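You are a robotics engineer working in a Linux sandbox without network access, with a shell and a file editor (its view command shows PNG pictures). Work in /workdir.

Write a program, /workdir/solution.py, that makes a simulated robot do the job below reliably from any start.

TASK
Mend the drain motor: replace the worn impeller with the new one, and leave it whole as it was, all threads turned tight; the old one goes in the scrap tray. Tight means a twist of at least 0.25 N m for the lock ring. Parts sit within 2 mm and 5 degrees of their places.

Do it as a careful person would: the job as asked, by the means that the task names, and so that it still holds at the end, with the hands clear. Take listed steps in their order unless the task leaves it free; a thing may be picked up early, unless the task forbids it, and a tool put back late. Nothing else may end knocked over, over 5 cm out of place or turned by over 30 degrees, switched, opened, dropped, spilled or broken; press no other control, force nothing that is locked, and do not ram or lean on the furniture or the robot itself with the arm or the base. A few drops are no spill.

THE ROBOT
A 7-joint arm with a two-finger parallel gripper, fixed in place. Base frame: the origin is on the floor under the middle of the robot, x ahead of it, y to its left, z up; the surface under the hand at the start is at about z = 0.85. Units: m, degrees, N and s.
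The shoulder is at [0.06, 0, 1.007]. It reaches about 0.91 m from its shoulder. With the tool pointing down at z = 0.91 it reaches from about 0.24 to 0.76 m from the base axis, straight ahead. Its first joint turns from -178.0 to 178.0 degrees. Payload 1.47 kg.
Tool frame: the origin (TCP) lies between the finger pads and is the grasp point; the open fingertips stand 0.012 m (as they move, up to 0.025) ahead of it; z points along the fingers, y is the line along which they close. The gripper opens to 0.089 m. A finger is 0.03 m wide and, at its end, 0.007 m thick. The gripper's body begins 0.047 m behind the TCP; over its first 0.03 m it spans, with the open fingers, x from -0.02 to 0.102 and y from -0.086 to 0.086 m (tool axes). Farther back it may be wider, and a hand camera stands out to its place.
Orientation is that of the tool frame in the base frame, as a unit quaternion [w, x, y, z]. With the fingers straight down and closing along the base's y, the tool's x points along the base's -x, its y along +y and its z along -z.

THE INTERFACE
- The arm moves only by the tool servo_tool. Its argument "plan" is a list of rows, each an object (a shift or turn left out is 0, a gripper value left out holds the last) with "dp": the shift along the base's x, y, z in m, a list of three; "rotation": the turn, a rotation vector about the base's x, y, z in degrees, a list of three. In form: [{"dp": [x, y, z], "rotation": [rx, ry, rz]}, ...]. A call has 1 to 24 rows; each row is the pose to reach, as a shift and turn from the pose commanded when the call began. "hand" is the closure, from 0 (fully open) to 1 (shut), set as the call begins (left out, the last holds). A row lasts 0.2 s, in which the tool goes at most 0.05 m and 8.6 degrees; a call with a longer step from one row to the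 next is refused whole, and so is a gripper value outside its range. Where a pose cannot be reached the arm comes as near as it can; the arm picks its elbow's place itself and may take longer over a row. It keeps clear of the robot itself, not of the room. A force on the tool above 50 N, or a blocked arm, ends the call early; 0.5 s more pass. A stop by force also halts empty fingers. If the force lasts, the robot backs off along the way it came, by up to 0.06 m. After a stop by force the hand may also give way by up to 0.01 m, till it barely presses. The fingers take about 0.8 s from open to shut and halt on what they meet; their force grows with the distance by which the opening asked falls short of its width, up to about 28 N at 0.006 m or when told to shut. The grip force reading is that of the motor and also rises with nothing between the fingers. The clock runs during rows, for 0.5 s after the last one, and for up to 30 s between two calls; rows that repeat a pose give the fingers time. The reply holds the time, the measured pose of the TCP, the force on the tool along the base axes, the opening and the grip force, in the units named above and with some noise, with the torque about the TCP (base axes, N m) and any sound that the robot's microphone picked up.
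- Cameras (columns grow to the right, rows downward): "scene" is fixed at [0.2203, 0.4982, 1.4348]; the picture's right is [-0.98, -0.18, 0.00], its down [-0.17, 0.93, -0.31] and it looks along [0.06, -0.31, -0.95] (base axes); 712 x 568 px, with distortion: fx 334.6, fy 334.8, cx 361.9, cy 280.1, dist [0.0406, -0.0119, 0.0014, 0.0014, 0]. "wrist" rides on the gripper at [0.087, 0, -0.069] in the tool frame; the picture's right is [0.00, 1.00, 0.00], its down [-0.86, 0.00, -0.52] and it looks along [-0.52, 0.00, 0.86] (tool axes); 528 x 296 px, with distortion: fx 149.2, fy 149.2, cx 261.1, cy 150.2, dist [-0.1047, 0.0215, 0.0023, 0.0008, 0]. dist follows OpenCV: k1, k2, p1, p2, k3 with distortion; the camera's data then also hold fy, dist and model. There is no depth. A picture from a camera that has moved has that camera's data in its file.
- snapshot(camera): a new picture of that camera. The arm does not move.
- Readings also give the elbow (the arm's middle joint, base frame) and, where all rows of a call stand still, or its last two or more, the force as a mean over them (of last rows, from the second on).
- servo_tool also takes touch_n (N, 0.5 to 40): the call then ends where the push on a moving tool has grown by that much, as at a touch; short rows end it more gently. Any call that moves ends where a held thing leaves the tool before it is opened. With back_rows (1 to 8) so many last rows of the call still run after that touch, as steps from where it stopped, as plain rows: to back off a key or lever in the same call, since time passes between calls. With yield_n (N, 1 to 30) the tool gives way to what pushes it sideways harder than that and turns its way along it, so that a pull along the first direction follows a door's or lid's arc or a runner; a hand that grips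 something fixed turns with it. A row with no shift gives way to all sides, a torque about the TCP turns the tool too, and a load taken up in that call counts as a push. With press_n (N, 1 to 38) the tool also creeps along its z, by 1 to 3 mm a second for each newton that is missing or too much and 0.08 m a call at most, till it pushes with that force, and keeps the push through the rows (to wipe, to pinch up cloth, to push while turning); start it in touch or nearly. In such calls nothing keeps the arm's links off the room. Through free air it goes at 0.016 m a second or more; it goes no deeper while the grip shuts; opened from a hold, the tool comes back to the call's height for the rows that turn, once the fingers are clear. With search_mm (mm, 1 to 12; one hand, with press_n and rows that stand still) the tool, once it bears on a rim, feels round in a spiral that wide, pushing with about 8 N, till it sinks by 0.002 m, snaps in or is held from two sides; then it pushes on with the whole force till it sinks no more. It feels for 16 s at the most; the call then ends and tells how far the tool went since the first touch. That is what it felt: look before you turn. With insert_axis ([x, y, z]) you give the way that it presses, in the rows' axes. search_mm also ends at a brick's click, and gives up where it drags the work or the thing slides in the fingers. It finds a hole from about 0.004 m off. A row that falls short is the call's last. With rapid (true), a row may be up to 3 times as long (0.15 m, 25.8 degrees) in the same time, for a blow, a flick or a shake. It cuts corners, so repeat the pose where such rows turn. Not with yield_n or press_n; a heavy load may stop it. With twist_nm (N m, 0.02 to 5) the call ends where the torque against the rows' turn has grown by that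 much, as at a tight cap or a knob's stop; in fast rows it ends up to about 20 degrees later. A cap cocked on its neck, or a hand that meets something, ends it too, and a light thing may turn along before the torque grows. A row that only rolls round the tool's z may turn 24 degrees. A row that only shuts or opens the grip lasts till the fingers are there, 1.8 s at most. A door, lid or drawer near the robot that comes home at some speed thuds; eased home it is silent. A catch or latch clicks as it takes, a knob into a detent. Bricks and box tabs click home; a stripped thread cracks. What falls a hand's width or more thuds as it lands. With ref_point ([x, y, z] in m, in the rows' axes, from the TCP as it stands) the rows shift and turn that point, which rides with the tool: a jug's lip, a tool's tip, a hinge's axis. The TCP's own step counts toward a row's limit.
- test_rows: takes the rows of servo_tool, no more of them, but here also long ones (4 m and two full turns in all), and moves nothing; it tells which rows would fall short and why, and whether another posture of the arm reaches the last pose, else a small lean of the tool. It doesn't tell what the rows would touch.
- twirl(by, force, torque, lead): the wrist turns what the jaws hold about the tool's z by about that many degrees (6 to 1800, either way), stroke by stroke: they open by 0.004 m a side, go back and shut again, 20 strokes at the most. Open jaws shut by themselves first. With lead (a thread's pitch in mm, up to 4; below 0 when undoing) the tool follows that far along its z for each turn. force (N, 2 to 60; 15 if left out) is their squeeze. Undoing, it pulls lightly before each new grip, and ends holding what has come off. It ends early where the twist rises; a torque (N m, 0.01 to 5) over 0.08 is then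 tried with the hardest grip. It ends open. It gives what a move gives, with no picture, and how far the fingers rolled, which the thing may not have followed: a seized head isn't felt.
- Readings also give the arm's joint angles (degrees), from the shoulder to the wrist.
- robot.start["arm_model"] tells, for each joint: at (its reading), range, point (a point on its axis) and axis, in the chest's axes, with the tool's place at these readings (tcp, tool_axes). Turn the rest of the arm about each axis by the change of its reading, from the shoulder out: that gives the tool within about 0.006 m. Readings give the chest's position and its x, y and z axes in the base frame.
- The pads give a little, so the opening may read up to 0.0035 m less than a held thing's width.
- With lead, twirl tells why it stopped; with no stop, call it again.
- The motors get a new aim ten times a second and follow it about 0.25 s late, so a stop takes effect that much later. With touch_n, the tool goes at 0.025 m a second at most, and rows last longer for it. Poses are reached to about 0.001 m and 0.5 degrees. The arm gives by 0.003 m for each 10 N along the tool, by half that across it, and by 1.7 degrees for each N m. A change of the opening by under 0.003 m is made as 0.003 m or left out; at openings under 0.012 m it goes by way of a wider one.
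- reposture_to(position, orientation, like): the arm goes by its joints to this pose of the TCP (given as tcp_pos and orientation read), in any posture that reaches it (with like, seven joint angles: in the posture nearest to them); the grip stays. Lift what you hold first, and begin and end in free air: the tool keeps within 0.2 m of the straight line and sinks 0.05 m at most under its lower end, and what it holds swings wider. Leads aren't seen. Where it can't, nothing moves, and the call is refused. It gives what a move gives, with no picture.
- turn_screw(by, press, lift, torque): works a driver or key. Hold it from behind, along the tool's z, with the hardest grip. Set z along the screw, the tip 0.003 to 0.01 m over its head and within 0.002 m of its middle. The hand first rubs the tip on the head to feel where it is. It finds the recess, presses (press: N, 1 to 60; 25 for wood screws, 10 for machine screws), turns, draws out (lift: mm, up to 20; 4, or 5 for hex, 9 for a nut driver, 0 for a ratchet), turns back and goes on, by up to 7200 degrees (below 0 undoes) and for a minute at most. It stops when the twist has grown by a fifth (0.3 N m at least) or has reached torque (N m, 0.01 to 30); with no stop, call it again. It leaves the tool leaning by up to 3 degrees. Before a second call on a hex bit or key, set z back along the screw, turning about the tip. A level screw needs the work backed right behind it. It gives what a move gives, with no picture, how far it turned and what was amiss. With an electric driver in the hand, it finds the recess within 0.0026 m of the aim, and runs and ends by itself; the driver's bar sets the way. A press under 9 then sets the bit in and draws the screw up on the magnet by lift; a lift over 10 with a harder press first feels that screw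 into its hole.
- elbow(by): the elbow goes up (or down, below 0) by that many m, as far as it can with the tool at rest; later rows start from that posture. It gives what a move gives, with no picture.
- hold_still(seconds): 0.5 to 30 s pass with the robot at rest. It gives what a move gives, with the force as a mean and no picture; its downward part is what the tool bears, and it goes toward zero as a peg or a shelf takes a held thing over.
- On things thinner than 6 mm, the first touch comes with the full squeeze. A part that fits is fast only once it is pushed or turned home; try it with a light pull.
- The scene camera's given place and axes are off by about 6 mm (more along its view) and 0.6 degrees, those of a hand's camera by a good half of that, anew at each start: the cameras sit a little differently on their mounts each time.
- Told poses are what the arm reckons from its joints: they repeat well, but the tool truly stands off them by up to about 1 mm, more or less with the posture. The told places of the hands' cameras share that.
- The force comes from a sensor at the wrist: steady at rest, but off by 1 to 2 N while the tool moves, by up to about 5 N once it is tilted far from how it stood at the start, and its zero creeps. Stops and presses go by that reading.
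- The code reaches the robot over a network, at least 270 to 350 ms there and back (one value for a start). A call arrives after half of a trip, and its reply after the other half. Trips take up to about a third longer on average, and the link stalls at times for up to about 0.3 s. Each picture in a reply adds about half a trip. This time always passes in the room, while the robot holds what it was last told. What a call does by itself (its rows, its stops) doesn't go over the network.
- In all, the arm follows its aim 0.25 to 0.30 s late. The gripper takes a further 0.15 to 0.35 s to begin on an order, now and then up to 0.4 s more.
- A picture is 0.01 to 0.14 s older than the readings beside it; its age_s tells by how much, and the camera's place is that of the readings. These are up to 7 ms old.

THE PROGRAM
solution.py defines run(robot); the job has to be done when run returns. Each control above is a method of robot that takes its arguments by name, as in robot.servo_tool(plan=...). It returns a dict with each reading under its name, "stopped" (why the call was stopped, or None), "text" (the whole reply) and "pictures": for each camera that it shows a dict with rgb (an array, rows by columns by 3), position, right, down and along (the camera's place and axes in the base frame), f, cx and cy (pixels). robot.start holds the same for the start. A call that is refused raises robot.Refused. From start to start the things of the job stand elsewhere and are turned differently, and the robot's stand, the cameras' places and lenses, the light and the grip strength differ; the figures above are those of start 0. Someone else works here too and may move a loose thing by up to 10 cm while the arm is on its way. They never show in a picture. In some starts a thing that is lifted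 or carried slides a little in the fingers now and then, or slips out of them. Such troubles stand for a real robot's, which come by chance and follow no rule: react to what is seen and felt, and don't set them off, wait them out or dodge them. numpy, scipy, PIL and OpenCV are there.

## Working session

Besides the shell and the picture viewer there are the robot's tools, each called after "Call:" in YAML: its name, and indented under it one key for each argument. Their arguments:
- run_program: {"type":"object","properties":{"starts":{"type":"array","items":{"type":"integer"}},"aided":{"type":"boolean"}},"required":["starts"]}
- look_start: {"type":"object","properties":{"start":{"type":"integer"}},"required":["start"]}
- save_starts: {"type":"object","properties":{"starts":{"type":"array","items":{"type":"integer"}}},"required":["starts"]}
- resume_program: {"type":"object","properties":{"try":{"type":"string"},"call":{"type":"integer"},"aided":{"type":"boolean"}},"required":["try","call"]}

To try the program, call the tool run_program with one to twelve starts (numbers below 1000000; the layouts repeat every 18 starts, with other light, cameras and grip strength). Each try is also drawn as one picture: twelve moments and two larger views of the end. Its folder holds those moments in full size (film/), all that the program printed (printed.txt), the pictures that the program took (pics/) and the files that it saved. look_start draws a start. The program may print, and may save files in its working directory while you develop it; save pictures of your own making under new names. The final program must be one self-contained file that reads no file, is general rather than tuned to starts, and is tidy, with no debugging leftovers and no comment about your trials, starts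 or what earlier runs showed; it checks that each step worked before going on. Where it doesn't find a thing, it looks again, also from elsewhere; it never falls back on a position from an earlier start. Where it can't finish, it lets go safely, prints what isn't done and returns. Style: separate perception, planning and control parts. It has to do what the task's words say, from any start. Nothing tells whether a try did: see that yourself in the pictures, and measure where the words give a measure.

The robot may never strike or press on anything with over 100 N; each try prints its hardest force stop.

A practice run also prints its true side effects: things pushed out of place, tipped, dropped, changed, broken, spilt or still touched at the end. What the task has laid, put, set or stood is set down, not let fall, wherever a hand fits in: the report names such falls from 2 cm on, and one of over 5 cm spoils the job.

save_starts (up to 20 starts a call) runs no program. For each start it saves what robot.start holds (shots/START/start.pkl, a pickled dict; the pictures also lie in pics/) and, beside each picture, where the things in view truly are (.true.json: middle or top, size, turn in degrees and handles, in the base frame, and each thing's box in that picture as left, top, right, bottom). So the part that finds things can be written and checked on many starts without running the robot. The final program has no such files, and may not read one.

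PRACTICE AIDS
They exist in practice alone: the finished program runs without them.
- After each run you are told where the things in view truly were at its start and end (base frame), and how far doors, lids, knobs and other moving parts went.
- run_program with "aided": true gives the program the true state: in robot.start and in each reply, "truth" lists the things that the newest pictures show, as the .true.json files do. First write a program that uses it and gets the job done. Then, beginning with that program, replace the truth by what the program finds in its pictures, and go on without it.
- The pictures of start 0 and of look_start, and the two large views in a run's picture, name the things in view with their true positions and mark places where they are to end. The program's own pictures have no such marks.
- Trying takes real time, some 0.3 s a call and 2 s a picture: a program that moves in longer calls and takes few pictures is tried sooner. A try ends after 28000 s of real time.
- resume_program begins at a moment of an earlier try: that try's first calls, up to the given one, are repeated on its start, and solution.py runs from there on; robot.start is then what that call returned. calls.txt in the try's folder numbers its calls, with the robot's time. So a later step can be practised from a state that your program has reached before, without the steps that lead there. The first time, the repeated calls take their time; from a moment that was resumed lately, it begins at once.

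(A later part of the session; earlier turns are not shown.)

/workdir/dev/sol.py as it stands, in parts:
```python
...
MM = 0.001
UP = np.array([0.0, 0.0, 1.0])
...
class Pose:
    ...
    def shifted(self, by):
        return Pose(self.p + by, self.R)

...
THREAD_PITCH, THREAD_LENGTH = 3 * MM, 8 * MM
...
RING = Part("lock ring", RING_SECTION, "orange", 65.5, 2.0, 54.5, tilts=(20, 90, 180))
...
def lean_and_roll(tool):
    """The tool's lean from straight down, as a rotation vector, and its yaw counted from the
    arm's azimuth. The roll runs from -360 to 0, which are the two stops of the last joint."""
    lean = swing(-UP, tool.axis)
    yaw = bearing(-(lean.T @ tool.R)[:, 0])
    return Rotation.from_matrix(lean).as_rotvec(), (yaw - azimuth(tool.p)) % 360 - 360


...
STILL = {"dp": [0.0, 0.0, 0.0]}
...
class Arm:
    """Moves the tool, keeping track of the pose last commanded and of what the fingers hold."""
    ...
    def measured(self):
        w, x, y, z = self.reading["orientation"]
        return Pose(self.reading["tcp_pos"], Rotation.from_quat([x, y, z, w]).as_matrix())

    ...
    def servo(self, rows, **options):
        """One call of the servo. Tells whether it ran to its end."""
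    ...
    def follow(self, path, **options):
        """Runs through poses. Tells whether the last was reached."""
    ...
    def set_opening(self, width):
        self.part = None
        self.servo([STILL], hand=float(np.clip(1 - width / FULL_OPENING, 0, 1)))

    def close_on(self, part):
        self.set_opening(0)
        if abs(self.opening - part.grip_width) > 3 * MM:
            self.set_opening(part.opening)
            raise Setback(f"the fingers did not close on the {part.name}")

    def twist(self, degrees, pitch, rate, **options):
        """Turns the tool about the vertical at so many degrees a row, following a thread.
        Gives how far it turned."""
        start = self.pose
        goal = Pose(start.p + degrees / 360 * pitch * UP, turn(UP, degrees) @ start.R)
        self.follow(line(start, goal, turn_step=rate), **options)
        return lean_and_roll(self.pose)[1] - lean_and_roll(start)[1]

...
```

```bash
cd /workdir; cat src/30_planning.py src/40_control.py
```

```text
# ======================================================================================
# Planning
# ======================================================================================

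SHOULDER = np.array([0.06, 0.0, 1.007])
BENCH_HEIGHT = 0.85
DOWNWARD = np.diag([-1.0, 1.0, -1.0])
EASY_ROLL = -70
TRAVEL_MARGIN = 15 * MM


class Setback(Exception):
    """A step did not go as planned; it can be tried again after a fresh look."""


def azimuth(point):
    return bearing(point - SHOULDER)


def tool_down(position, yaw):
    """The fingers straight down, the camera looking along the heading yaw."""
    return Pose(position, turn(UP, yaw) @ DOWNWARD)


def lean_and_roll(tool):
    """The tool's lean from straight down, as a rotation vector, and its yaw counted from the
    arm's azimuth. The roll runs from -360 to 0, which are the two stops of the last joint."""
    lean = swing(-UP, tool.axis)
    yaw = bearing(-(lean.T @ tool.R)[:, 0])
    return Rotation.from_matrix(lean).as_rotvec(), (yaw - azimuth(tool.p)) % 360 - 360


def reachable(tool):
    wrist = tool.p - 0.247 * tool.axis - SHOULDER
    level = np.hypot(wrist[0], wrist[1])
    return (level > 0.22 and np.hypot(level - 0.076, wrist[2]) < 0.64
            and -342 < lean_and_roll(tool)[1] < -18)


def line(start, goal, step=0.035, turn_step=7.5):
    """Poses on the straight way to a goal, turning the way round that the wrist can go."""
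    (lean_a, roll_a), (lean_b, roll_b) = lean_and_roll(start), lean_and_roll(goal)
    yaw_a, yaw_b = roll_a + azimuth(start.p), roll_b + azimuth(goal.p)
    turning = abs(yaw_b - yaw_a) + np.degrees(np.linalg.norm(lean_b - lean_a))
    count = int(max(np.linalg.norm(goal.p - start.p) / step, turning / turn_step)) + 1
    return [Pose(start.p + s * (goal.p - start.p),
                 Rotation.from_rotvec(lean_a + s * (lean_b - lean_a)).as_matrix()
                 @ turn(UP, yaw_a + s * (yaw_b - yaw_a)) @ DOWNWARD)
            for s in np.arange(1, count + 1) / count]


def hand_points(opening):
    """Points all over the hand and the wrist, in the tool frame."""
    return np.vstack([box.skin(10 * MM if box.high[2] > 0 else 22 * MM)
                      for box in hand_boxes(opening) + [CAMERA_BODY]] + [WRIST_BODY.skin(25 * MM)])


class World:
    """What is known to stand on the bench, and where the hand fits in between."""

    def __init__(self, board, motor):
        self.board, self.motor, self.tray = board, motor, None
        self.mounted = [WORN, COVER, RING]
        self.loose = {}

    @property
    def bench_height(self):
        return self.board.p[2] + BOARD.low[2]

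    def seat(self, part):
        return self.motor.shifted(part.seat * UP)

    def pose_of(self, part):
        return self.seat(part) if part in self.mounted else self.loose.get(part)

    @property
    def head_top(self):
        solids = MOTOR_SOLIDS[-1:] + [part.seated for part in self.mounted]
        return self.motor.p[2] + max(solid.section[:, 1].max() for solid in solids)

    def on_axis(self, pose):
        """Whether a part with this pose sits on the motor's head."""
        return level_gap(pose.p, self.motor.p) < 8 * MM and pose.tilt < 15

    def out_of_the_way(self, part):
        pose = self.loose.get(part)
        return bool(pose) and level_gap(pose.p, self.motor.p) > 0.1

    def floor(self, points):
        """The height of what a part would lie on at these places; NaN off the working area."""
        heights = np.where(near_board(self.board)(points), self.bench_height, np.nan)
        tops = [(self.board, BOARD, 0), (self.tray, TRAY, TRAY_FLOOR),
                (self.motor, BASE, BASE.high[2])]
        for pose, box, top in tops:
            if pose:
                over = (np.abs(pose.into(points)[..., :2]) < box.half[:2]).all(axis=-1)
                heights[over] = pose.p[2] + top
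        return heights

    def obstacles(self, skip=()):
        """Solids and their poses. Behind the board stands the leaflet, leaning back,
        and higher up the rest of the workshop."""
        far_edge = self.board @ Pose([0, BOARD.high[1], BOARD.low[2]])
        solids = [(Box((-900, -900, -100), (900, 900, 0)), far_edge), (BOARD, self.board),
                  (Box((-900, 0, -50), (900, 300, 400)), far_edge @ Pose([0, 0, 0], turn([1, 0, 0], -18))),
                  (Box((-900, 50, 300), (900, 300, 900)), far_edge)]
        solids += [(solid, self.motor) for solid in MOTOR_SOLIDS]
        solids += [(solid, self.tray) for solid in TRAY_SOLIDS if self.tray]
        for part in (WORN, NEW, COVER, RING):
            if part not in skip and self.pose_of(part):
                solids += [(solid, self.pose_of(part))
                           for solid in part.shape.solids + part.shape.rough]
        return solids

    def clearance(self, points, skip=()):
        """How near the points come to anything, up to 5 cm."""
        least = 0.05
        for solid, pose in self.obstacles(skip):
            local = pose.into(points)
            local = local[np.linalg.norm(local - solid.middle, axis=1) < solid.radius + least]
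            if len(local):
                least = min(least, solid.distance(local).min())
        return least

    def route(self, start, goal, body):
        """A way to the goal that lifts the body (points in the tool frame) over what is between."""
        poses = [start] + line(start, goal, step=0.02)
        lifts = []
        for pose in poses:
            room = []
            for lift in np.arange(0, 0.2, 0.008):
                room.append(self.clearance(pose.out(body) + lift * UP))
                if room[-1] >= TRAVEL_MARGIN:
                    break
            if max(room) < 4 * MM:
                raise Setback("there is no free way for the hand")
            lifts.append(0.008 * np.argmax(room))
        heights = np.array([pose.p[2] for pose in poses]) + lifts
        path = [start]
        for k, pose in enumerate(poses):
            height = heights[max(k - 2, 0):k + 3].max()
            path += line(path[-1], Pose(at_height(pose.p, height), pose.R))
        return path[1:] + line(path[-1], goal)

    def in_sight(self, tool, target):
        """Whether the motor leaves the wrist camera a free view of a target."""
        eye = tool.out(CAMERA_PLACE)
        ray = target + np.outer(np.linspace(0.25, 1, 16), eye - target)
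        solids = MOTOR_SOLIDS + [part.seated for part in self.mounted]
        return level_gap(target, self.motor.p) < 0.04 or all(
            solid.distance(self.motor.into(ray)).min() > 10 * MM for solid in solids)

    def viewpoints(self, target, body, count, holding):
        """Poses for close looks at a target from sides that differ well."""
        options = []
        for roll in range(-25, -336, -15):
            yaw = azimuth(target) + roll
            for height, ahead in itertools.product((0.04, 0.06, 0.085, 0.12, 0.16),
                                                   (0.04,) if holding else (0, -0.03, 0.04)):
                tool = tool_down(target + height * UP + ahead * heading(yaw), yaw)
                if (reachable(tool) and self.in_sight(tool, target)
                        and self.clearance(tool.out(body)) >= TRAVEL_MARGIN):
                    options.append((height + abs(ahead) + 0.0003 * abs(roll - EASY_ROLL), roll, tool))
                    break
        if not options:
            raise Setback("the place is out of the camera's reach")
        count = min(count, len(options))
        chosen = min(itertools.combinations(options, count), key=lambda group: sum(
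            cost for cost, _, _ in group) + sum(0.002 * max(0, 90 - abs(wrap(a[1] - b[1])))
                                                for a, b in itertools.combinations(group, 2)))
        return [tool for _, _, tool in chosen]

    def lookouts(self, near, body):
        """Poses for overviews: of a place from two sides, then along the whole board."""
        along = [self.board.out([x, -0.05, 0]) for x in (0.15, -0.15, 0.3, -0.3)]
        for place, roll in zip([near, near] + along, itertools.cycle((-40, -110))):
            for distance in np.arange(min(level_gap(place, SHOULDER), 0.55), 0.28, -0.03):
                point = at_height(SHOULDER + distance * heading(azimuth(place)), self.board.p[2] + 0.21)
                tool = tool_down(point, azimuth(place) + roll)
                if reachable(tool) and self.clearance(tool.out(body)) > 0.03:
                    yield tool
                    break

    def stroke(self):
        """The lowest and highest roll between which the hand can turn on the lock ring."""
        point = self.seat(RING).out((RING.grip_height + finger_reach(RING.grip_width)) * UP)
        body = hand_points(RING.opening)
        body, best = body[body[:, 2] < -25 * MM], (-24, -24)
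        for high in range(-24, -300, -10):
            low = high + 10
            while low > high - 120 and low > -320 and self.clearance(
                    tool_down(point, azimuth(point) + low - 10).out(body), [RING]) > 8 * MM:
                low -= 10
            if high - low > best[1] - best[0]:
                best = low, high
            if high - low == 120:
                break
        if best[1] - best[0] < 40:
            raise Setback("there is no room to turn the lock ring")
        return best

    def best_tool(self, options, body, skip=(), least=1.5 * MM):
        """Of (tool pose, cost) options, the one that weighs room against cost best, or None."""
        best, lowest = None, np.inf
        for tool, cost in sorted(options, key=lambda option: option[1]):
            if cost >= lowest:
                break
            if reachable(tool) and reachable(tool.shifted(-0.03 * tool.axis)):
                if self.clearance(tool.out(body), skip) >= least:
                    upper = tool.out(body[body[:, 2] < -10 * MM])
                    cost += max(0, 20 - self.clearance(upper, skip) / MM)
                    if cost < lowest:
                        best, lowest = tool, cost
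        return best

    def grasp(self, part, yaw):
        """A tool pose that takes a part along its axis, with the yaw as near as may be."""
        pose = self.pose_of(part)
        point = pose.out((part.grip_height + finger_reach(part.grip_width)) * UP)
        lean = swing(UP, pose.axis)
        options = [(Pose(point, lean @ tool_down(point, yaw + off).R), abs(off) / 20)
                   for off in range(-180, 180, 10)]
        return self.best_tool(options, hand_points(part.opening), skip=[part])

    def placing(self, part, hold, places, yaw, period=10):
        """A tool pose that sets a held part on one of the places (the earlier, the better),
        turned about its axis by a multiple of the period."""
        options = []
        for (rank, place), spin in itertools.product(enumerate(places), range(0, 360, period)):
            tool = place @ Pose([0, 0, 0], turn(UP, spin)) @ hold.inverse()
            off = wrap(lean_and_roll(tool)[1] + azimuth(tool.p) - yaw)
            options.append((tool, abs(off) / 20 + 2 * rank))
        return self.best_tool(options, hand_points(part.opening), skip=[part], least=0.5 * MM)

    def parking(self, views, yaw):
        """A bare place on the bench near the motor, with room for the hand all round it."""
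        spots = np.vstack([bare_spots(views, at_height(self.motor.p, self.bench_height), "wood"),
                           bare_spots(views, self.motor.p, "grey")])
        spots = spots[np.abs(self.floor(spots) - spots[:, 2]) < 2 * MM]
        body = hand_points(0.08)
        for spot in sorted(spots, key=lambda spot: level_gap(spot, self.motor.p)
                           + 2 * max(0, abs(level_gap(spot, SHOULDER) - 0.47) - 0.1)):
            tool = tool_down(spot + 0.025 * UP, yaw)
            if (reachable(tool) and level_gap(spot, self.motor.p) > 0.14
                    and all(level_gap(spot, pose.p) > 0.095 for pose in self.loose.values())
                    and self.clearance(tool.out(body[body[:, 2] < -10 * MM])) > 0.02):
                return Pose(spot)

    def tray_places(self):
        return [Pose(self.tray.out([0, y, TRAY_FLOOR])) for y in (0, 0.022, -0.022)]

    def in_tray(self, pose):
        local = self.tray.into(pose.out(WORN.shape.bounds.middle))
        return (np.abs(local[:2]) < TRAY.half[:2] - 10 * MM).all() and local[2] < 25 * MM


# ======================================================================================
# Control
# ======================================================================================

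FULL_OPENING = 0.089
STILL = {"dp": [0.0, 0.0, 0.0]}


class Slip(Setback):
    """A part has left the fingers."""

    def __init__(self, part, pose):
        super().__init__(f"the {part.name} slipped out of the fingers")
        self.part, self.pose = part, pose


class Arm:
    """Moves the tool, keeping track of the pose last commanded and of what the fingers hold."""

    def __init__(self, robot):
        self.robot, self.reading = robot, robot.start
        self.pose = self.measured
        self.part = self.hold = None

    @property
    def measured(self):
        w, x, y, z = self.reading["orientation"]
        return Pose(self.reading["tcp_pos"], Rotation.from_quat([x, y, z, w]).as_matrix())

    @property
    def opening(self):
        return self.reading["gripper_width"]

    def body(self):
        """Points on the hand and on what it holds, in the tool frame."""
        carried = [self.hold.out(self.part.shape.skin)] if self.part else []
        return np.vstack([hand_points(self.opening)] + carried)

    def servo(self, rows, **options):
        """One call of the servo. Tells whether it ran to its end."""
        self.reading = self.robot.servo_tool(plan=rows, **options)
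        if self.reading["stopped"] or "press_n" in options:
            self.pose = self.measured
        if self.part and self.opening < self.part.grip_width - 5 * MM:
            part, self.part = self.part, None
            raise Slip(part, self.measured @ self.hold)
        return not self.reading["stopped"]

    def follow(self, path, **options):
        """Runs through poses. Tells whether the last was reached."""
        while path:
            leg, path = path[:21], path[21:]
            rows = [{"dp": (pose.p - self.pose.p).tolist(),
                     "rotation": Rotation.from_matrix(pose.R @ self.pose.R.T)
                     .as_rotvec(degrees=True).tolist()} for pose in leg]
            self.pose = leg[-1]
            if not self.servo(rows + ([] if path else rows[-1:]), **options):
                return False
            if (np.linalg.norm(self.measured.p - self.pose.p) > 8 * MM
                    or self.measured.angle_to(self.pose) > 5):
                self.pose = self.measured
                return False
        return True

    def travel(self, path):
        """Follows a path through free air, and takes half of what it misses by into account."""
        if not self.follow(path):
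            raise Setback("the arm did not get where it was sent")
        self.pose = self.pose.halfway_to(self.measured)

    def move(self, goal, step=0.02):
        self.travel(line(self.pose, goal, step))

    def feel(self, goal, newtons):
        """Moves gently toward a goal. Tells whether the tool touched something on the way."""
        self.follow(line(self.pose, goal, step=2.5 * MM), touch_n=newtons)
        return bool(self.reading["stopped"])

    def feel_for_hole(self):
        self.servo([STILL] * 4, press_n=8, search_mm=4)

    def set_opening(self, width):
        self.part = None
        self.servo([STILL], hand=float(np.clip(1 - width / FULL_OPENING, 0, 1)))

    def close_on(self, part):
        self.set_opening(0)
        if abs(self.opening - part.grip_width) > 3 * MM:
            self.set_opening(part.opening)
            raise Setback(f"the fingers did not close on the {part.name}")

    def twist(self, degrees, pitch, rate, **options):
        """Turns the tool about the vertical at so many degrees a row, following a thread.
        Gives how far it turned."""
        start = self.pose
        goal = Pose(start.p + degrees / 360 * pitch * UP, turn(UP, degrees) @ start.R)
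        self.follow(line(start, goal, turn_step=rate), **options)
        return lean_and_roll(self.pose)[1] - lean_and_roll(start)[1]

    def torque(self, readings):
        """The mean clockwise torque that the tool puts on what it grips."""
        values = []
        for _ in range(readings):
            self.servo([STILL] * 2)
            values.append(-self.reading["ft_torque"][2])
        return float(np.mean(values))

    def unfold(self, goal):
        """Goes to a pose by the joints, into the plain posture with the elbow up."""
        x, y, z, w = Rotation.from_matrix(goal.R).as_quat().tolist()
        posture = [azimuth(goal.p), 5, 0, 90, 0, 85, -180 - lean_and_roll(goal)[1]]
        self.reading = self.robot.reposture_to(position=goal.p.tolist(), orientation=[w, x, y, z],
                                               like=posture)
        self.pose = self.measured

    def picture(self):
        return self.robot.snapshot(camera="wrist")["pictures"]["wrist"]
```

```bash
cd /workdir; cat src/50_job.py; cat dev/hook.py dev/build.sh dev/lg.sh dev/sub.py dev/vis.py
```

```text
# ======================================================================================
# The job
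# ======================================================================================

TRIES = 6
TIGHT = 0.45
LOOKING_OPENING = 0.08


class Job:
    """The steps of the repair. Each can be begun again from whatever a setback left behind."""

    def __init__(self, robot):
        self.arm, self.camera = Arm(robot), WristCamera()
        self.first_picture = robot.start["pictures"]["wrist"]
        self.world = self.seen_hold = self.worn_vanes = None

    @property
    def yaw(self):
        return azimuth(self.world.motor.p) + EASY_ROLL

    # Looking

    def look(self, past_part=True):
        view = self.camera.view(self.arm.picture(), self.arm.measured.p, self.arm.opening)
        if past_part and self.arm.part:
            view.mask((view.tool @ self.arm.hold).out(self.arm.part.shape.skin))
        return view

    def go(self, goal):
        self.arm.travel(self.world.route(self.arm.pose, goal, self.arm.body()))

    def look_round(self, target, count=2):
        if not self.arm.part and self.arm.opening < LOOKING_OPENING - 5 * MM:
            self.go(self.arm.pose.shifted(0.02 * UP))
            self.arm.set_opening(LOOKING_OPENING)
        tools = self.world.viewpoints(target, self.arm.body(), count, bool(self.arm.part))
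        tools.sort(key=lambda tool: lean_and_roll(tool)[1])
        if self.arm.pose.angle_to(tools[-1]) < self.arm.pose.angle_to(tools[0]):
            tools.reverse()
        views = []
        for tool in tools:
            self.go(tool)
            views.append(self.look())
        return views

    def overviews(self, near):
        """Views from high up, first of a place and then of the rest of the board."""
        for tool in self.world.lookouts(near, self.arm.body()):
            self.go(tool)
            yield self.look()

    def survey(self):
        """Finds the board and the motor, in the first picture or else from other places."""
        arm = self.arm
        views = [self.camera.view(self.first_picture, arm.measured.p, arm.opening)]
        for direction in (45, 15, 75, -15, 105, None):
            board = find_board(views[-2:], at_height(arm.pose.p, BENCH_HEIGHT - BOARD.low[2]))
            motor = board and find_motor(views[-1:], board, [WORN, COVER, RING])
            if motor:
                break
            if direction is None:
                raise Setback("the motor is not to be seen")
            arm.unfold(tool_down(SHOULDER + 0.36 * heading(direction) + 0.16 * UP, direction - 40))
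            views.append(self.look())
        self.world = World(board, motor)
        arm.unfold(tool_down(SHOULDER + 0.38 * heading(azimuth(motor.p)) + 0.12 * UP, self.yaw))

    def calibrate(self):
        """Measures the camera's mount and the motor together, and feels the motor's height."""
        world, arm = self.world, self.arm
        head = head_shape(world.mounted)
        views = [self.look()]
        world.motor = find_motor(views, world.board, world.mounted) or world.motor
        for roll, height, ahead in ((-25, 0.15, 0), (-70, 0.15, 0.05), (-115, 0.145, 0),
                                    (-160, 0.19, 0), (-205, 0.16, -0.02)):
            yaw = azimuth(world.motor.p) + roll
            tool = tool_down(world.motor.p + height * UP + ahead * heading(yaw), yaw)
            if reachable(tool) and world.clearance(tool.out(arm.body())) > 8 * MM:
                self.go(tool)
                views.append(self.look())
        world.motor = self.camera.calibrate(views, head, world.motor)
        if len(views) < 4 or min(match([view], head, world.motor) for view in views) < 0.4:
            self.find_motor_anew()
            raise Setback("the pictures of the motor do not agree")
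        top = world.seat(RING).p + RING.shape.bounds.high[2] * UP
        touch = tool_down(top + finger_reach(0.037) * UP, self.yaw)
        self.go(touch.shifted(0.05 * UP))
        arm.set_opening(0.037)
        self.require_motor(self.look(), 3 * MM)
        arm.move(touch.shifted(12 * MM * UP))
        if not arm.feel(touch.shifted(-8 * MM * UP), 2):
            raise Setback("the lock ring is not where it was seen")
        rise = (arm.measured.p[2] - touch.p[2]) * UP
        arm.move(touch.shifted(0.05 * UP))
        world.motor = self.camera.calibrate(views, head, world.motor.shifted(rise))
        world.board = find_board(views, world.board.p + rise) or world.board.shifted(rise)
        world.motor = self.settle_motor(views, world.motor)

    def settle_motor(self, views, guess):
        mounted = self.world.mounted
        guess = fit(views, motor_shape(mounted), guess, (3, 3, 0, 0, 0, 8))[0]
        return fit(views, head_shape(mounted), guess, (3, 3, 0, 0, 0, 0))[0]

    def require_motor(self, view, tolerance=0.8 * MM):
        """Raises a setback unless the view shows the motor where it is thought to be."""
        world = self.world
        seen = self.settle_motor([view], world.motor)
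        if (level_gap(seen.p, world.motor.p) > tolerance
                or match([view], motor_shape(world.mounted), seen) < 0.4):
            self.measure_motor()
            raise Setback("the motor was not where it had been")

    def find_motor_anew(self):
        world = self.world
        for view in self.overviews(world.motor.p):
            motor = find_motor([view], world.board, world.mounted)
            if motor:
                world.motor = motor
                return
        raise Setback("the motor is not to be seen")

    def measure_motor(self):
        """Measures the motor from two sides. Gives the views."""
        world = self.world
        for _ in range(2):
            views = self.look_round(world.motor.p + head_shape(world.mounted).bounds.high[2] * UP)
            shape = motor_shape(world.mounted)
            motor = self.settle_motor(views, slid(views, shape, world.motor, square(9 * MM, 1.5 * MM)))
            if match(views, shape, motor) > 0.42:
                world.motor = motor
                return views
            self.find_motor_anew()
        raise Setback("the motor does not look as it should")

    def locate_tray(self, views=()):
        world = self.world
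        for view in itertools.chain(views, self.overviews((world.tray or world.motor).p)):
            tray = find_tray([view], world.board, 0.7)
            if tray:
                world.tray = tray
                return
        raise Setback("the scrap tray is not to be seen")

    def guesses(self, part):
        """Places worth a close look for a part: where it was last, then what overviews show."""
        world = self.world
        last = world.loose.get(part)
        if last:
            yield last
        for view in self.overviews((last or world.motor).p):
            for other in (WORN, NEW, COVER, RING):
                if other is not part and world.pose_of(other):
                    view.mask(world.pose_of(other).out(other.shape.skin))
            centre, half = (last.p, 0.2) if last else (world.board.p, 0.35)
            yield from scan(view, part, centre, half, world.floor)

    def locate(self, part):
        """Finds a part that is not in its seat and measures its pose. Gives the views."""
        world = self.world
        for guess in self.guesses(part):
            world.loose[part] = guess
            views = self.look_round(guess.out(part.shape.bounds.middle) + 15 * MM * UP)
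            pose = find_part(views, part, guess, world.floor)
            if pose:
                world.loose[part] = pose
                return views
        world.loose.pop(part, None)
        raise Setback(f"the {part.name} is not to be seen")

    # Taking and setting down

    def take(self, part):
        """Measures a part, grips it and draws it clear."""
        world, arm = self.world, self.arm
        if part in world.mounted:
            views = self.measure_motor()
        else:
            views = self.locate(part)
        pose = world.pose_of(part)
        threaded = part is RING and world.on_axis(pose)
        tool = world.grasp(part, azimuth(pose.p) + world.stroke()[0] if threaded else self.yaw)
        if not tool:
            raise Setback(f"there is no room to grip the {part.name}")
        self.go(tool.shifted(-0.05 * tool.axis))
        arm.set_opening(part.opening)
        view = self.look()
        if part in world.mounted:
            self.require_motor(view, 1.5 * MM)
        elif match([view], part.shape, pose) < 0.25:
            raise Setback(f"the {part.name} has moved")
        arm.move(tool.shifted(-0.035 * tool.axis))
        if arm.feel(tool, 5):
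            raise Setback(f"the fingers met something beside the {part.name}")
        arm.close_on(part)
        hold = tool.inverse() @ pose
        hold.p[[0, 2]] = arm.measured.into(pose.p)[[0, 2]]
        if threaded:
            self.unscrew()
        if part in world.mounted:
            world.mounted.remove(part)
        world.loose.pop(part, None)
        arm.part, arm.hold = part, hold
        self.seen_hold = see_held(self.look(past_part=False), part, hold)
        rise = max(world.head_top - pose.p[2], 0) if world.on_axis(pose) else 0
        if arm.feel(arm.pose.shifted((rise + 8 * MM) * UP), 12):
            raise Setback(f"the {part.name} does not come free")

    def check_hold(self, view):
        """Allows for any way that the held part has slid in the fingers."""
        arm = self.arm
        seen = see_held(view, arm.part, self.seen_hold)
        print("hold", arm.part.name, np.round((seen.p - self.seen_hold.p) / MM, 2), round(seen.angle_to(self.seen_hold), 1))

    def let_go(self):
        arm, part = self.arm, self.arm.part
        self.world.loose[part] = arm.measured @ arm.hold
        arm.set_opening(part.opening)
        arm.move(arm.pose.shifted(-0.03 * arm.pose.axis), step=0.01)

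    def plan_placing(self, places, yaw=None):
        arm = self.arm
        tool = self.world.placing(arm.part, arm.hold, places, self.yaw if yaw is None else yaw)
        if not tool:
            raise Setback(f"there is no room to put the {arm.part.name} down")
        return tool

    def set_down(self, places):
        """Stands the held part on the handiest of some level places."""
        arm = self.arm
        tool = self.plan_placing(places)
        self.go(tool.shifted(0.025 * UP))
        self.check_hold(self.look(past_part=False))
        touched = arm.feel(tool.shifted(-6 * MM * UP), 3)
        if touched and (arm.measured @ arm.hold).p[2] > places[0].p[2] + 9 * MM:
            arm.move(tool.shifted(0.04 * UP))
            raise Setback(f"something lies under the {arm.part.name}")
        self.let_go()

    def park(self):
        """Stands the held part on a bare place of the bench."""
        self.go(self.arm.pose.shifted(0.02 * UP))
        for view in itertools.chain([self.look()], self.overviews(self.world.motor.p)):
            place = self.world.parking([view], self.yaw)
            if place:
                return self.set_down([place])
        raise Setback("there is no free place on the bench")

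    # The lock ring's thread

    def regrip(self, roll, height):
        """Opens the fingers round the ring, turns back and grips it again."""
        arm, motor = self.arm, self.world.motor
        arm.set_opening(RING.opening)
        arm.travel(line(arm.pose, tool_down(at_height(motor.p, height), azimuth(motor.p) + roll)))
        arm.close_on(RING)

    def ring_is_free(self):
        arm = self.arm
        start = arm.pose
        if not arm.feel(start.shifted(4 * MM * UP), 3):
            return True
        arm.follow([start])
        return False

    def unscrew(self):
        """Undoes the gripped ring stroke by stroke, till a light pull lifts it."""
        arm, world = self.arm, self.world
        first, last = world.stroke()
        turned = 360 * (world.pose_of(RING).p[2] - world.seat(RING).p[2]) / THREAD_PITCH
        full = 360 * THREAD_LENGTH / THREAD_PITCH
        while turned < full + 500:
            if turned > full - 200 and self.ring_is_free():
                return
            if lean_and_roll(arm.pose)[1] > first + 30:
                self.regrip(first, arm.pose.p[2])
            step = arm.twist(15, THREAD_PITCH, 1.5, twist_nm=0.9) if turned < 15 else 0
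            step += arm.twist(last - lean_and_roll(arm.pose)[1], THREAD_PITCH, 7.5, twist_nm=0.6)
            if arm.reading["stopped"]:
                raise Setback("the lock ring does not turn")
            turned += step
        raise Setback("the lock ring does not come off")

    def screw_home(self):
        """Runs the ring, which rests on its thread, down and turns it tight."""
        arm, world = self.arm, self.world
        home = (world.seat(RING) @ arm.hold.inverse()).p[2]
        world.loose[RING], arm.part = arm.measured @ arm.hold, None
        last, first = world.stroke()
        turned = 0
        while turned < 360 * THREAD_LENGTH / THREAD_PITCH + 600:
            roll = lean_and_roll(arm.pose)[1]
            if roll < last + 10:
                self.regrip(first, max(arm.pose.p[2], home + MM))
                continue
            near_home = arm.pose.p[2] < home + 3.5 * MM
            turned -= arm.twist(max(last - roll, -45 if near_home else -130), THREAD_PITCH,
                                2.5 if near_home else 7.5, twist_nm=0.15 if near_home else 0.25)
            if arm.reading["stopped"]: print("screw", round(turned), round((arm.pose.p[2] - home) / MM, 1), arm.reading["ft_torque"], arm.reading["force"])
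            if arm.reading["stopped"] or arm.reading["ft_torque"][2] < -0.15:
                if arm.torque(2) > 0.08:
                    break
        else:
            raise Setback("the lock ring does not take its thread")
        if arm.pose.p[2] > home + 3 * MM:
            raise Setback("the lock ring binds before it is home")
        arm.follow([arm.pose.shifted(-2 * MM * UP)])
        for _ in range(12):
            torque = arm.torque(2)
            print("tighten", round(torque, 2), arm.reading["force"], round(lean_and_roll(arm.measured)[1], 1))
            if torque > TIGHT:
                return
            arm.twist(-1.2, 0, 1.5)
        raise Setback("the lock ring does not get tight")

    # The steps

    def take_stock(self):
        self.locate_tray()
        self.locate(NEW)

    def set_aside(self, part):
        if part in self.world.mounted or not self.world.out_of_the_way(part):
            self.take(part)
            self.park()

    def scrap_worn(self):
        world = self.world
        self.locate_tray()
        self.take(WORN)
        self.go(self.plan_placing(world.tray_places()).shifted(0.06 * UP))
        self.locate_tray([self.look()])
        self.set_down(world.tray_places())
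        self.locate_tray(self.locate(WORN))
        if not world.in_tray(world.loose[WORN]):
            raise Setback("the worn impeller is not in the tray")

    def fit_on(self, part):
        world, arm = self.world, self.arm
        self.take(part)
        yaw = azimuth(world.motor.p) + world.stroke()[1] if part is RING else self.yaw
        clear = (world.head_top - world.seat(part).p[2] + 0.016) * UP
        tool = self.plan_placing([world.seat(part)], yaw)
        self.go(tool.shifted(clear + 0.04 * at_height(-tool.R[:, 0], 0)))
        view = self.look(past_part=False)
        self.check_hold(view)
        view.mask((view.tool @ arm.hold).out(part.shape.skin))
        self.require_motor(view)
        rest = tool.shifted(THREAD_LENGTH * UP) if part is RING else tool
        arm.move(tool.shifted(clear))
        arm.move(tool.shifted(clear - 10 * MM * UP))
        arm.feel(rest.shifted(-4 * MM * UP), 4)
        print("seat", part.name, np.round((arm.measured.p - rest.p) / MM, 2), arm.reading["force"])
        if arm.measured.p[2] > rest.p[2] + 1.5 * MM:
            arm.feel_for_hole()
            print("search", np.round((arm.measured.p - rest.p) / MM, 2), arm.reading["text"][-300:])
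        if arm.measured.p[2] > rest.p[2] + 1.5 * MM:
            arm.move(tool.shifted(clear), step=0.01)
            raise Setback(f"the {part.name} does not go into its seat")
        if part is RING:
            self.screw_home()
            arm.part = RING
        self.let_go()
        self.verify_seated(part)

    def verify_seated(self, part):
        world = self.world
        del world.loose[part]
        world.mounted.append(part)
        views = self.measure_motor()
        shape = Shape([Lathe(HUB_SECTION)]) if part is NEW else part.shape
        seen = fit(views, shape, world.seat(part), (2, 2, 3, 3, 3, 0))[0]
        print("seated", part.name, np.round((seen.p - world.seat(part).p) / MM, 2), round(seen.tilt, 1), round(match(views, shape, seen), 2))

    def recover(self, setback):
        """Gets the hand empty and clear after a setback."""
        arm = self.arm
        if isinstance(setback, Slip):
            place = setback.pose.p[None]
            self.world.loose[setback.part] = Pose(at_height(place[0], self.world.floor(place)[0]))
        if arm.part:
            self.park()
        elif self.world:
            arm.set_opening(min(arm.opening + 0.016, FULL_OPENING))
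            arm.move(arm.pose.shifted(-0.04 * arm.pose.axis))
            arm.move(Pose(at_height(arm.pose.p, max(arm.pose.p[2], self.world.head_top + 0.03)), arm.pose.R))
            self.find_motor_anew()

    def attempt(self, step, *arguments):
        """Does a step, beginning it again after a setback. Tells whether it is done."""
        setback = None
        for _ in range(TRIES):
            try:
                if setback:
                    self.recover(setback)
                step(*arguments)
                return True
            except Setback as error:
                setback = error
                print(f"Setback: {error}.")
        return False

    def finish(self):
        self.go(tool_down(SHOULDER + 0.36 * heading(azimuth(self.world.motor.p)) + 0.1 * UP, self.yaw))

    def run(self):
        steps = [("find the motor", self.survey),
                 ("measure the motor", self.calibrate),
                 ("find the tray and the new impeller", self.take_stock),
                 ("take the lock ring off", self.set_aside, RING),
                 ("take the pump cover off", self.set_aside, COVER),
                 ("put the worn impeller in the tray", self.scrap_worn),
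                 ("fit the new impeller", self.fit_on, NEW),
                 ("fit the pump cover", self.fit_on, COVER),
                 ("fit and tighten the lock ring", self.fit_on, RING),
                 ("move the hand clear", self.finish)]
        for k, (_, *step) in enumerate(steps):
            if not self.attempt(*step):
                print("Not done: " + "; ".join(entry[0] for entry in steps[k:]) + ".")
                return
        print("The drain motor is mended.")


def run(robot):
    Job(robot).run()


# ---- development hook (not part of the final program) ----
import pickle as _pk, traceback as _tb, time as _time
np.set_printoptions(precision=2, suppress=True, linewidth=170)
_T = {}
_N = [0]; _L = {}
class _Spy:
    def __init__(s, r): s.r = r; s.start = r.start; s.note(r.start)
    def note(s, rep):
        for t in rep.get('truth', []) or []:
            if isinstance(t, dict): _T[t['name']] = t
        return rep
    def __getattr__(s, n):
        f = getattr(s.r, n)
        def g(**k):
            rep = s.note(f(**k))
            for l in rep['text'].split('\n'):
                if l.startswith(('sound', 'heard')): print('   !', l[:100])
            if rep.get('stopped') and 'touch_n' not in k and 'twist_nm' not in k: print('   ! stop', n, rep['stopped'][:150])
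            if 'out of reach' in rep['text']: print('   ! short', [l[:200] for l in rep['text'].split('\n') if 'out of reach' in l])
            return rep
        return g
_pic = Arm.picture
def _picture(self):
    p = _pic(self); q = dict(p)
    q.update(tcp=self.reading['tcp_pos'], q=self.reading['orientation'], width=self.opening, truth=dict(_T), corr=(_J[0].camera.correction.p, _J[0].camera.correction.R),
             part=self.part and self.part.name, hold=self.part and (self.hold.p, self.hold.R))
    if self.part and self.part.name in _T:
        t = _T[self.part.name]; d = (self.measured.into(t['centre']) - self.hold.out(self.part.shape.bounds.middle)) / MM
        if np.abs(d).max() > 1.6 or t['tilt'] > 2: print('   true hold', self.part.name, d, t['tilt'], 'v', _N[0] + 1)
    for n, t in _T.items():
        if 'centre' in t and n in ('drain motor body', 'scrap tray', 'new impeller', 'worn impeller', 'pump cover', 'lock ring'):
            o = _L.get(n)
            if o is not None and level_gap(o, t['centre']) > 0.004 and not (self.part and self.part.name == n): print('   true moved', n, (np.array(t['centre']) - o) / MM, 'tilt', t['tilt'], 'v', _N[0] + 1)
            _L[n] = None if self.part and self.part.name == n else np.array(t['centre'])
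    _N[0] += 1; _pk.dump(q, open(f'v{_N[0]:03d}.pkl', 'wb'))
    return p
Arm.picture = _picture
_J = []
def _cmp(name, pose, mid):
    t = _T.get(name)
    if t and pose: return f"{name[:9]} {np.round((pose.out(mid) - t['centre']) / MM, 1)} tilt {pose.tilt:.0f}/{t['tilt']}"
    return f"{name[:9]} {pose and np.round(pose.p, 3)}"
def _wrap(name):
    f = getattr(Job, name)
    def g(self, *a, **k):
        try: return f(self, *a, **k)
        finally:
            w = self.world; tag = ''
            if w and name in ('calibrate', 'measure_motor'): tag = _cmp('drain motor body', w.motor, [0, 0, 0.04]) + f' yaw {bearing(w.motor.R[:, 0]):.1f} p {np.round(w.motor.p / MM, 2)}'
            if name == 'calibrate': c = self.camera.correction; tag += f' mount {c.p / MM} {Rotation.from_matrix(c.R).as_rotvec(degrees=True)}'
            if name == 'locate': tag = _cmp(a[0].name, w.loose.get(a[0]), a[0].shape.bounds.middle)
            print(f"[{self.arm.reading['time']:.0f}s v{_N[0]}] {name} {[getattr(x, 'name', '') for x in a]} {tag} j{np.round(self.arm.reading['joint angles']).astype(int).tolist()}")
    setattr(Job, name, g)
for _n in ('survey', 'calibrate', 'measure_motor', 'locate', 'take', 'let_go', 'recover'): _wrap(_n)
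def run(robot):
    j = Job(_Spy(robot)); _J[:] = [j]
    import io, contextlib
    buf = open('log.txt', 'w', buffering=1)
    with contextlib.redirect_stdout(buf):
        try: j.run()
        except Exception: print(_tb.format_exc())
        print('cpu', _time.process_time())
    print(open('log.txt').read().split('\n')[-3][:200])
#!/bin/bash
# build.sh [dev]  -> solution.py
cd /workdir
cat src/*.py > dev/sol.py
if [ "$1" = dev ]; then cat dev/sol.py dev/hook.py > solution.py; elif [ "$1" = final ]; then cp dev/sol.py solution.py; fi
#!/bin/bash
# lg.sh RUN : the notable lines of each log
for d in /workdir/runs/$1_*; do echo "== $(basename $d) $(grep '^\[' $d/log.txt | tail -1 | cut -d' ' -f1,2)"; grep -E "${2:-true|Setback|!|Not done|Error|line |search|mended}" $d/log.txt | cut -c1-${3:-170} | head -${4:-25}; done
def sub(f,*pairs):
    f='/workdir/'+f
    s=open(f).read()
    for a,b in zip(pairs[::2],pairs[1::2]):
        assert a in s,(f,a)
        s=s.replace(a,b)
    open(f,'w').write(s)
def between(f,a,b,new):
    f='/workdir/'+f
    s=open(f).read(); i=s.index(a); j=s.index(b,i) if b else len(s)
    open(f,'w').write(s[:i]+new+s[j:])
import sys; sys.path.insert(0,'/workdir/dev')
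from tools import *
from sol import *
import time
np.set_printoptions(precision=2,suppress=True,linewidth=170)
AL=unit([-0.5172,0,0.8558]); NOM=Pose([0.087,0,-0.069],np.array([[0,1,0],np.cross(AL,[0,1,0]),AL]).T)
def mk(p,corr=None):
    C=np.array([p['right'],p['down'],p['along']]).T
    tool=Pose(p['tcp'],C@NOM.R.T); cam=tool@NOM
    if corr is not None: cam=cam@corr
    v=View(p,cam); v.tool=tool
    for b in hand_boxes(p['width']): v.mask(tool.out(b.skin(0.01)))
    return v
def over(v,items,P,half=0.04,n=380,dots=True):
    P=np.asarray(P,float); e=v.camera.p; a=unit(P-e); r=np.cross(a,UP)
    if np.linalg.norm(r)<0.15: r=-v.camera.R[:,0]+a*(a@v.camera.R[:,0])
    r=unit(r); d=np.cross(a,r); t=np.linspace(-half,half,n); X,Y=np.meshgrid(t,t)
    uv=v.project(P+X[...,None]*r+Y[...,None]*d)
    im=v.sample(v.rgb,uv,cv2.INTER_CUBIC)*(0.6+0.4*v.sample(v.clear,uv))[...,None]
    im=np.clip(im*170/np.percentile(v.rgb,90),0,255).astype(np.uint8)[...,::-1].copy()
    D=np.linalg.norm(P-e)
    for sh,pose in items:
        pts,_=v.outline(sh,pose,2.0); w=pose.out(pts)-e; w=w/(w@a)[:,None]*D
        for x,y in zip(w@r,w@d): cv2.circle(im,(int((x/half+1)/2*(n-1)*8),int((y/half+1)/2*(n-1)*8)),8,(0,255,255),-1,cv2.LINE_AA,3)
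    return im
def tpose(t):
    return Pose([*t['centre'][:2],t['foot_top_z'][0]],turn(UP,t['yaw']))
```

```bash
cd /workdir; ls runs | tail -8; ls runs/015_start0 | grep -v pkl; grep -n -E "screw|tighten|Setback" runs/015_start0/log.txt | head -40; head -c 1500 runs/015_start0/calls.txt; wc -l runs/015_start0/calls.txt
```

```text
014_start0
014_start4
014_start6
014_start7
014_start8
014_start9
015_start0
015_start4
calls.txt
film
film.png
log.txt
pics
printed.txt
solution.py
36:screw 902 0.3 [0.04, 0.05, -0.12] [0.2, 1.5, 0.3]
37:screw 903 0.3 [-0.11, 0.01, -0.16] [0.6, 1.6, -0.2]
38:screw 903 0.3 [0.08, -0.16, -0.12] [-0.5, 0.9, 0.0]
39:screw 903 0.3 [0.15, 0.01, -0.19] [-0.1, 0.5, 0.6]
40:tighten 0.01 [0.1, 0.0, 3.5] -85.5
41:tighten -0.16 [-0.6, -0.9, 4.5] -86.2
42:tighten -0.18 [-0.6, -1.5, 4.5] -87.5
43:tighten -0.23 [-1.3, -2.3, 4.5] -88.7
44:tighten -0.28 [0.0, -0.3, 3.2] -89.8
45:tighten -0.27 [-1.6, -2.6, 5.4] -90.9
46:tighten -0.26 [-1.4, -2.9, 6.3] -92.0
47:tighten -0.31 [1.0, 1.0, 2.9] -93.1
48:tighten -0.22 [0.1, 1.1, 4.6] -94.5
49:tighten -0.26 [1.3, 4.0, 0.6] -95.7
50:tighten -0.2 [-0.6, 1.0, 4.5] -96.9
51:tighten -0.16 [-0.5, 1.1, 4.1] -98.1
52:Setback: the lock ring does not get tight.
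59:screw 902 0.6 [0.03, -0.01, -0.14] [-0.2, -0.3, 0.1]
60:screw 903 0.6 [-0.02, -0.08, -0.14] [-0.4, -1.1, 1.1]
61:screw 903 0.6 [0.05, -0.02, -0.19] [-0.3, -0.5, 0.2]
62:tighten 0.05 [-0.9, -1.5, 3.2] -87.7
63:tighten -0.13 [-0.5, -1.6, 3.2] -88.8
64:tighten -0.14 [-0.7, -2.7, 4.8] -90.0
65:tighten -0.19 [0.7, -0.6, 3.0] -90.9
66:tighten -0.23 [0.4, -0.9, 4.7] -92.1
67:tighten -0.26 [1.3, 1.0, 3.4] -93.2
68:tighten -0.32 [1.0, 0.2, 4.4] -94.4
69:tighten -0.45 [-1.4, -3.2, 8.1] -95.5
70:tighten -0.46 [0.4, 0.7, 1.4] -96.6
71:tighten -0.4 [0.5, -0.7, 4.7] -97.9
72:tighten -0.64 [-1.5, -2.6, 4.5] -99.0
73:tighten -0.51 [0.6, 1.0, 1.0] -100.2
74:Setback: the lock ring does not get tight.
78:Setback: the lock ring does not turn.
84:screw 903 0.7 [-0.1, 0.02, -0.12] [0.1, 0.5, 0.2]
85:screw 904 0.7 [0.21, -0.04, -0.13] [0.0, 0.5, 0.3]
86:screw 905 0.7 [-0.11, 0.0, -0.18] [0.1, 0.7, 0.1]
87:tighten 0.06 [-0.2, -1.1, 3.8] -89.5
88:tighten -0.12 [0.7, 0.1, 3.2] -90.2
89:tighten -0.15 [-0.6, -2.3, 5.6] -91.6
1 2.4 s reposture_to
2 2.7 s snapshot
3 7.6 s servo_tool
4 7.9 s snapshot
5 10.9 s servo_tool
6 11.2 s snapshot
7 14.2 s servo_tool
8 14.5 s snapshot
9 17.3 s servo_tool
10 17.7 s snapshot
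11 20.7 s servo_tool
12 21.0 s snapshot
13 26.9 s servo_tool
14 28.6 s servo_tool
15 28.9 s snapshot
16 30.6 s servo_tool
17 32.7 s servo_tool
18 34.4 s servo_tool
19 37.9 s servo_tool
20 38.2 s snapshot
21 42.7 s servo_tool
22 43.0 s snapshot
23 47.0 s servo_tool
24 47.3 s snapshot
25 51.2 s servo_tool
26 51.5 s snapshot
27 54.9 s servo_tool
28 57.1 s servo_tool
29 60.6 s servo_tool
30 60.9 s snapshot
31 64.9 s servo_tool
32 65.3 s snapshot
33 70.0 s servo_tool
34 70.3 s snapshot
35 74.3 s servo_tool
36 74.6 s snapshot
37 79.7 s servo_tool
38 81.1 s servo_tool
39 81.4 s snapshot
40 82.9 s servo_tool
41 86.8 s servo_tool
42 88.9 s servo_tool
43 92.1 s servo_tool
44 96.2 s servo_tool
45 97.8 s servo_tool
46 102.2 s servo_tool
47 104.1 s servo_tool
48 108.6 s servo_tool
49 110.0 s servo_tool
50 114.4 s servo_tool
51 116.3 s servo_tool
52 120.7 s servo_tool
53 122.2 s servo_tool
54 126.6 s servo_tool
55 128.6 s servo_tool
56 133.0 s servo_tool
57 134.4 s servo_tool
58 138.8 s servo_tool
59 140.7 s servo_tool
60 145.2 s servo_tool
61 146.8 s servo_tool
62 151.2 s servo_tool
63 153.8 s servo_tool
64 158.2 s servo_tool
65 159.6 s servo_tool
66 164.0 s servo_tool
67 166.2 s servo_tool
68 170.7 s servo_tool
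69 172.1 s servo_tool
70 173.3 s servo_tool
71 174.7 s servo_tool
72 179.2 s servo_tool
73 1733 runs/015_start0/calls.txt
```

```bash
cd /workdir; sed -n 1,36p runs/015_start0/log.txt | cut -c1-200; sed -n 52,58p runs/015_start0/log.txt | cut -c1-200; awk '$2>480 && $2<680' runs/015_start0/calls.txt | tr '\n' ';' | sed 's/ s servo_tool//g; s/ s snapshot/*/g'
```

```text
[2s v0] survey []  j[52, -18, 1, 109, 0, 89, -110]
[34s v7] calibrate [] drain mot [ 0.5 -0.4  0.9] tilt 0/0 yaw 117.5 p [419.52 478.6  861.9 ] mount [ 2.33 -0.25 -5.06] [0.04 0.24 0.12] j[56, 25, -4, 75, 1, 80, -111]
   true moved new impeller [40. 13.  0.] tilt 0 v 12
[65s v13] locate ['new impeller'] new impel [ 0.1 -0.6  1.4] tilt 0/0 j[52, 12, -11, 108, 3, 60, -67]
[74s v15] measure_motor [] drain mot [ 0.3 -0.5  0.9] tilt 0/0 yaw 116.4 p [419.32 478.46 861.9 ] j[49, 25, 5, 75, -2, 80, -154]
[194s v17] take ['lock ring']  j[47, 25, 8, 76, -4, 80, -154]
hold lock ring [-0.97 -0.06  0.52] 1.5
[208s v19] let_go []  j[40, 0, 3, 127, 0, 53, -119]
[220s v21] measure_motor [] drain mot [ 0.3 -0.5  0.9] tilt 0/0 yaw 117.7 p [419.32 478.51 861.9 ] j[40, 26, 18, 76, -8, 79, -150]
[236s v23] take ['pump cover']  j[43, 25, 13, 77, -5, 78, -107]
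hold pump cover [-0.44  0.29  0.52] 0.2
[249s v25] let_go []  j[41, 0, 16, 123, 0, 56, -108]
[267s v28] measure_motor [] drain mot [-0.  -0.5  0.9] tilt 0/0 yaw 117.5 p [418.98 478.49 861.9 ] j[50, 25, 4, 79, -2, 76, -64]
[283s v30] take ['worn impeller']  j[47, 25, 9, 80, -4, 76, -108]
hold worn impeller [ 7.36 -0.19 -6.29] 1.3
[298s v32] let_go []  j[29, 31, 6, 79, -3, 70, -130]
[308s v34] locate ['worn impeller'] worn impe [0.3 0.1 1.4] tilt 0/0 j[37, 32, -5, 79, 3, 70, -67]
[316s v36] locate ['new impeller'] new impel [-0.1 -0.7  1.4] tilt 0/0 j[30, 20, 11, 97, -4, 63, -152]
[331s v38] take ['new impeller']  j[35, 21, 6, 99, -2, 60, -122]
hold new impeller [ 1.11 -0.06 -1.51] 0.8
seat new impeller [ 0.43  0.1  -0.  ] [-0.6, -0.6, 0.7]
[344s v39] let_go []  j[45, 26, 11, 79, -5, 76, -104]
[355s v41] measure_motor [] drain mot [ 0.2 -0.5  0.9] tilt 0/0 yaw 117.4 p [419.22 478.53 861.9 ] j[40, 26, 18, 79, -8, 76, -150]
seated new impeller [-0.08  0.2  -0.06] 0.7 0.73
[363s v43] locate ['pump cover'] pump cove [ 0.3 -0.3  1.2] tilt 0/0 j[36, 0, 21, 123, 0, 56, -65]
[377s v45] take ['pump cover']  j[36, 2, 21, 126, -1, 52, -105]
hold pump cover [ 2.3  -0.42 -1.44] 1.4
seat pump cover [ 0.17  0.33 -0.1 ] [-0.2, 0.1, 0.8]
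[391s v46] let_go []  j[40, 26, 17, 77, -8, 78, -103]
[402s v48] measure_motor [] drain mot [ 0.1 -0.2  0.9] tilt 0/0 yaw 117.7 p [419.13 478.75 861.9 ] j[34, 27, 26, 76, -12, 80, -148]
seated pump cover [ 0.11 -0.04 -0.3 ] 0.0 0.82
[411s v50] locate ['lock ring'] lock ring [ 0.4 -0.2  1.3] tilt 0/0 j[20, -1, 23, 127, 0, 54, -65]
[426s v52] take ['lock ring']  j[21, 2, 23, 129, -1, 49, -118]
hold lock ring [-0.15  0.01 -0.05] 0.5
seat lock ring [ 0.31 -0.23  0.1 ] [0.1, -0.6, 0.1]
screw 902 0.3 [0.04, 0.05, -0.12] [0.2, 1.5, 0.3]
Setback: the lock ring does not get tight.
[617s v54] recover ['']  j[32, 16, 26, 81, -7, 84, -135]
[629s v56] locate ['lock ring'] lock ring [ 0.2 -0.8  0.6] tilt 0/0 j[42, 26, 15, 78, -7, 77, -61]
   true hold lock ring [1.84 0.22 0.68] 0 v 58
[746s v58] take ['lock ring']  j[32, 27, 29, 76, -13, 80, -149]
hold lock ring [-1.21 -0.26  0.78] 1.1
seat lock ring [ 0.76  0.49 -0.57] [0.3, -0.4, 0.8]
215 480.3;216 481.7;217 486.1;218 488.4;219 492.8;220 494.2;221 498.7;222 500.8;223 505.6;224 510.5;225 514.1;226 515.5;227 519.9;228 522.1;229 526.9;230 531.7;231 535.2;232 536.6;233 540.8;234 542.8;235 547.6;236 550.0;237 551.3;238 552.6;239 553.8;240 555.0;241 556.2;242 557.4;243 558.6;244 559.8;245 560.9;246 562.2;247 563.4;248 564.6;249 565.9;250 567.1;251 568.4;252 569.6;253 570.8;254 572.0;255 573.2;256 574.5;257 575.7;258 577.0;259 578.2;260 579.4;261 580.6;262 581.9;263 583.1;264 584.4;265 585.6;266 586.9;267 588.1;268 589.3;269 590.6;270 591.8;271 593.0;272 594.3;273 595.5;274 596.7;275 598.0;276 599.2;277 600.4;278 601.7;279 602.9;280 604.1;281 605.4;282 606.7;283 607.9;284 609.1;285 610.5;286 612.2;287 613.4;288 616.7;289 617.0*;290 620.0;291 621.4;292 624.0;293 624.3*;294 628.6;295 628.9*;296 631.4;297 632.9;298 633.2*;299 634.6;300 638.6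;301 640.8;302 644.4;303 648.4;304 649.8;305 654.2;306 656.4;307 660.9;308 662.5;309 667.0;310 669.2;311 673.6;312 675.0;313 679.5;
```

```bash
cd /workdir; cat > tmp/exp1.py <<'EOF'

np.set_printoptions(precision=2, suppress=True, linewidth=170)
def run(robot):
    arm = Arm(robot)
    def show(tag):
        r = arm.reading
        print(tag, 'roll %.1f' % lean_and_roll(arm.measured)[1], 'cmd %.1f' % lean_and_roll(arm.pose)[1], np.round(arm.measured.p*1000,1), 'w', r['gripper_width'], 'F', r['force'], 'T', r['ft_torque'][2], (r['stopped'] or '')[:60])
    def truth():
        rep = robot.snapshot(camera='wrist')
        for t in rep['truth']:
            if t['name'] in ('drain motor body', 'lock ring', 'pump cover'): print('   ', t['name'], t['centre'], t['yaw'])
    show('start'); truth()
    if arm.opening > 0.06:
        arm.close_on(RING); show('closed')
    arm.twist(-45, THREAD_PITCH, 2.5, twist_nm=0.15); show('run'); print(arm.reading['text'][:600])
    truth()
    arm.follow([arm.pose.shifted(-4.5 * MM * UP)]); show('press')
    for k in range(14):
        arm.twist(-1.5, 0, 1.5); show('creep')
        arm.servo([STILL] * 4); show('   still')
        if arm.reading['ft_torque'][2] > 0.5: break
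    truth()
    arm.set_opening(RING.opening); show('open')
    truth()
    arm.close_on(RING); show('closed')
    for k in range(12):
        arm.twist(0.6, 0, 1.5); show('undo')
    truth()
EOF
cat dev/sol.py tmp/exp1.py > solution.py
```

```text
(no output)
```

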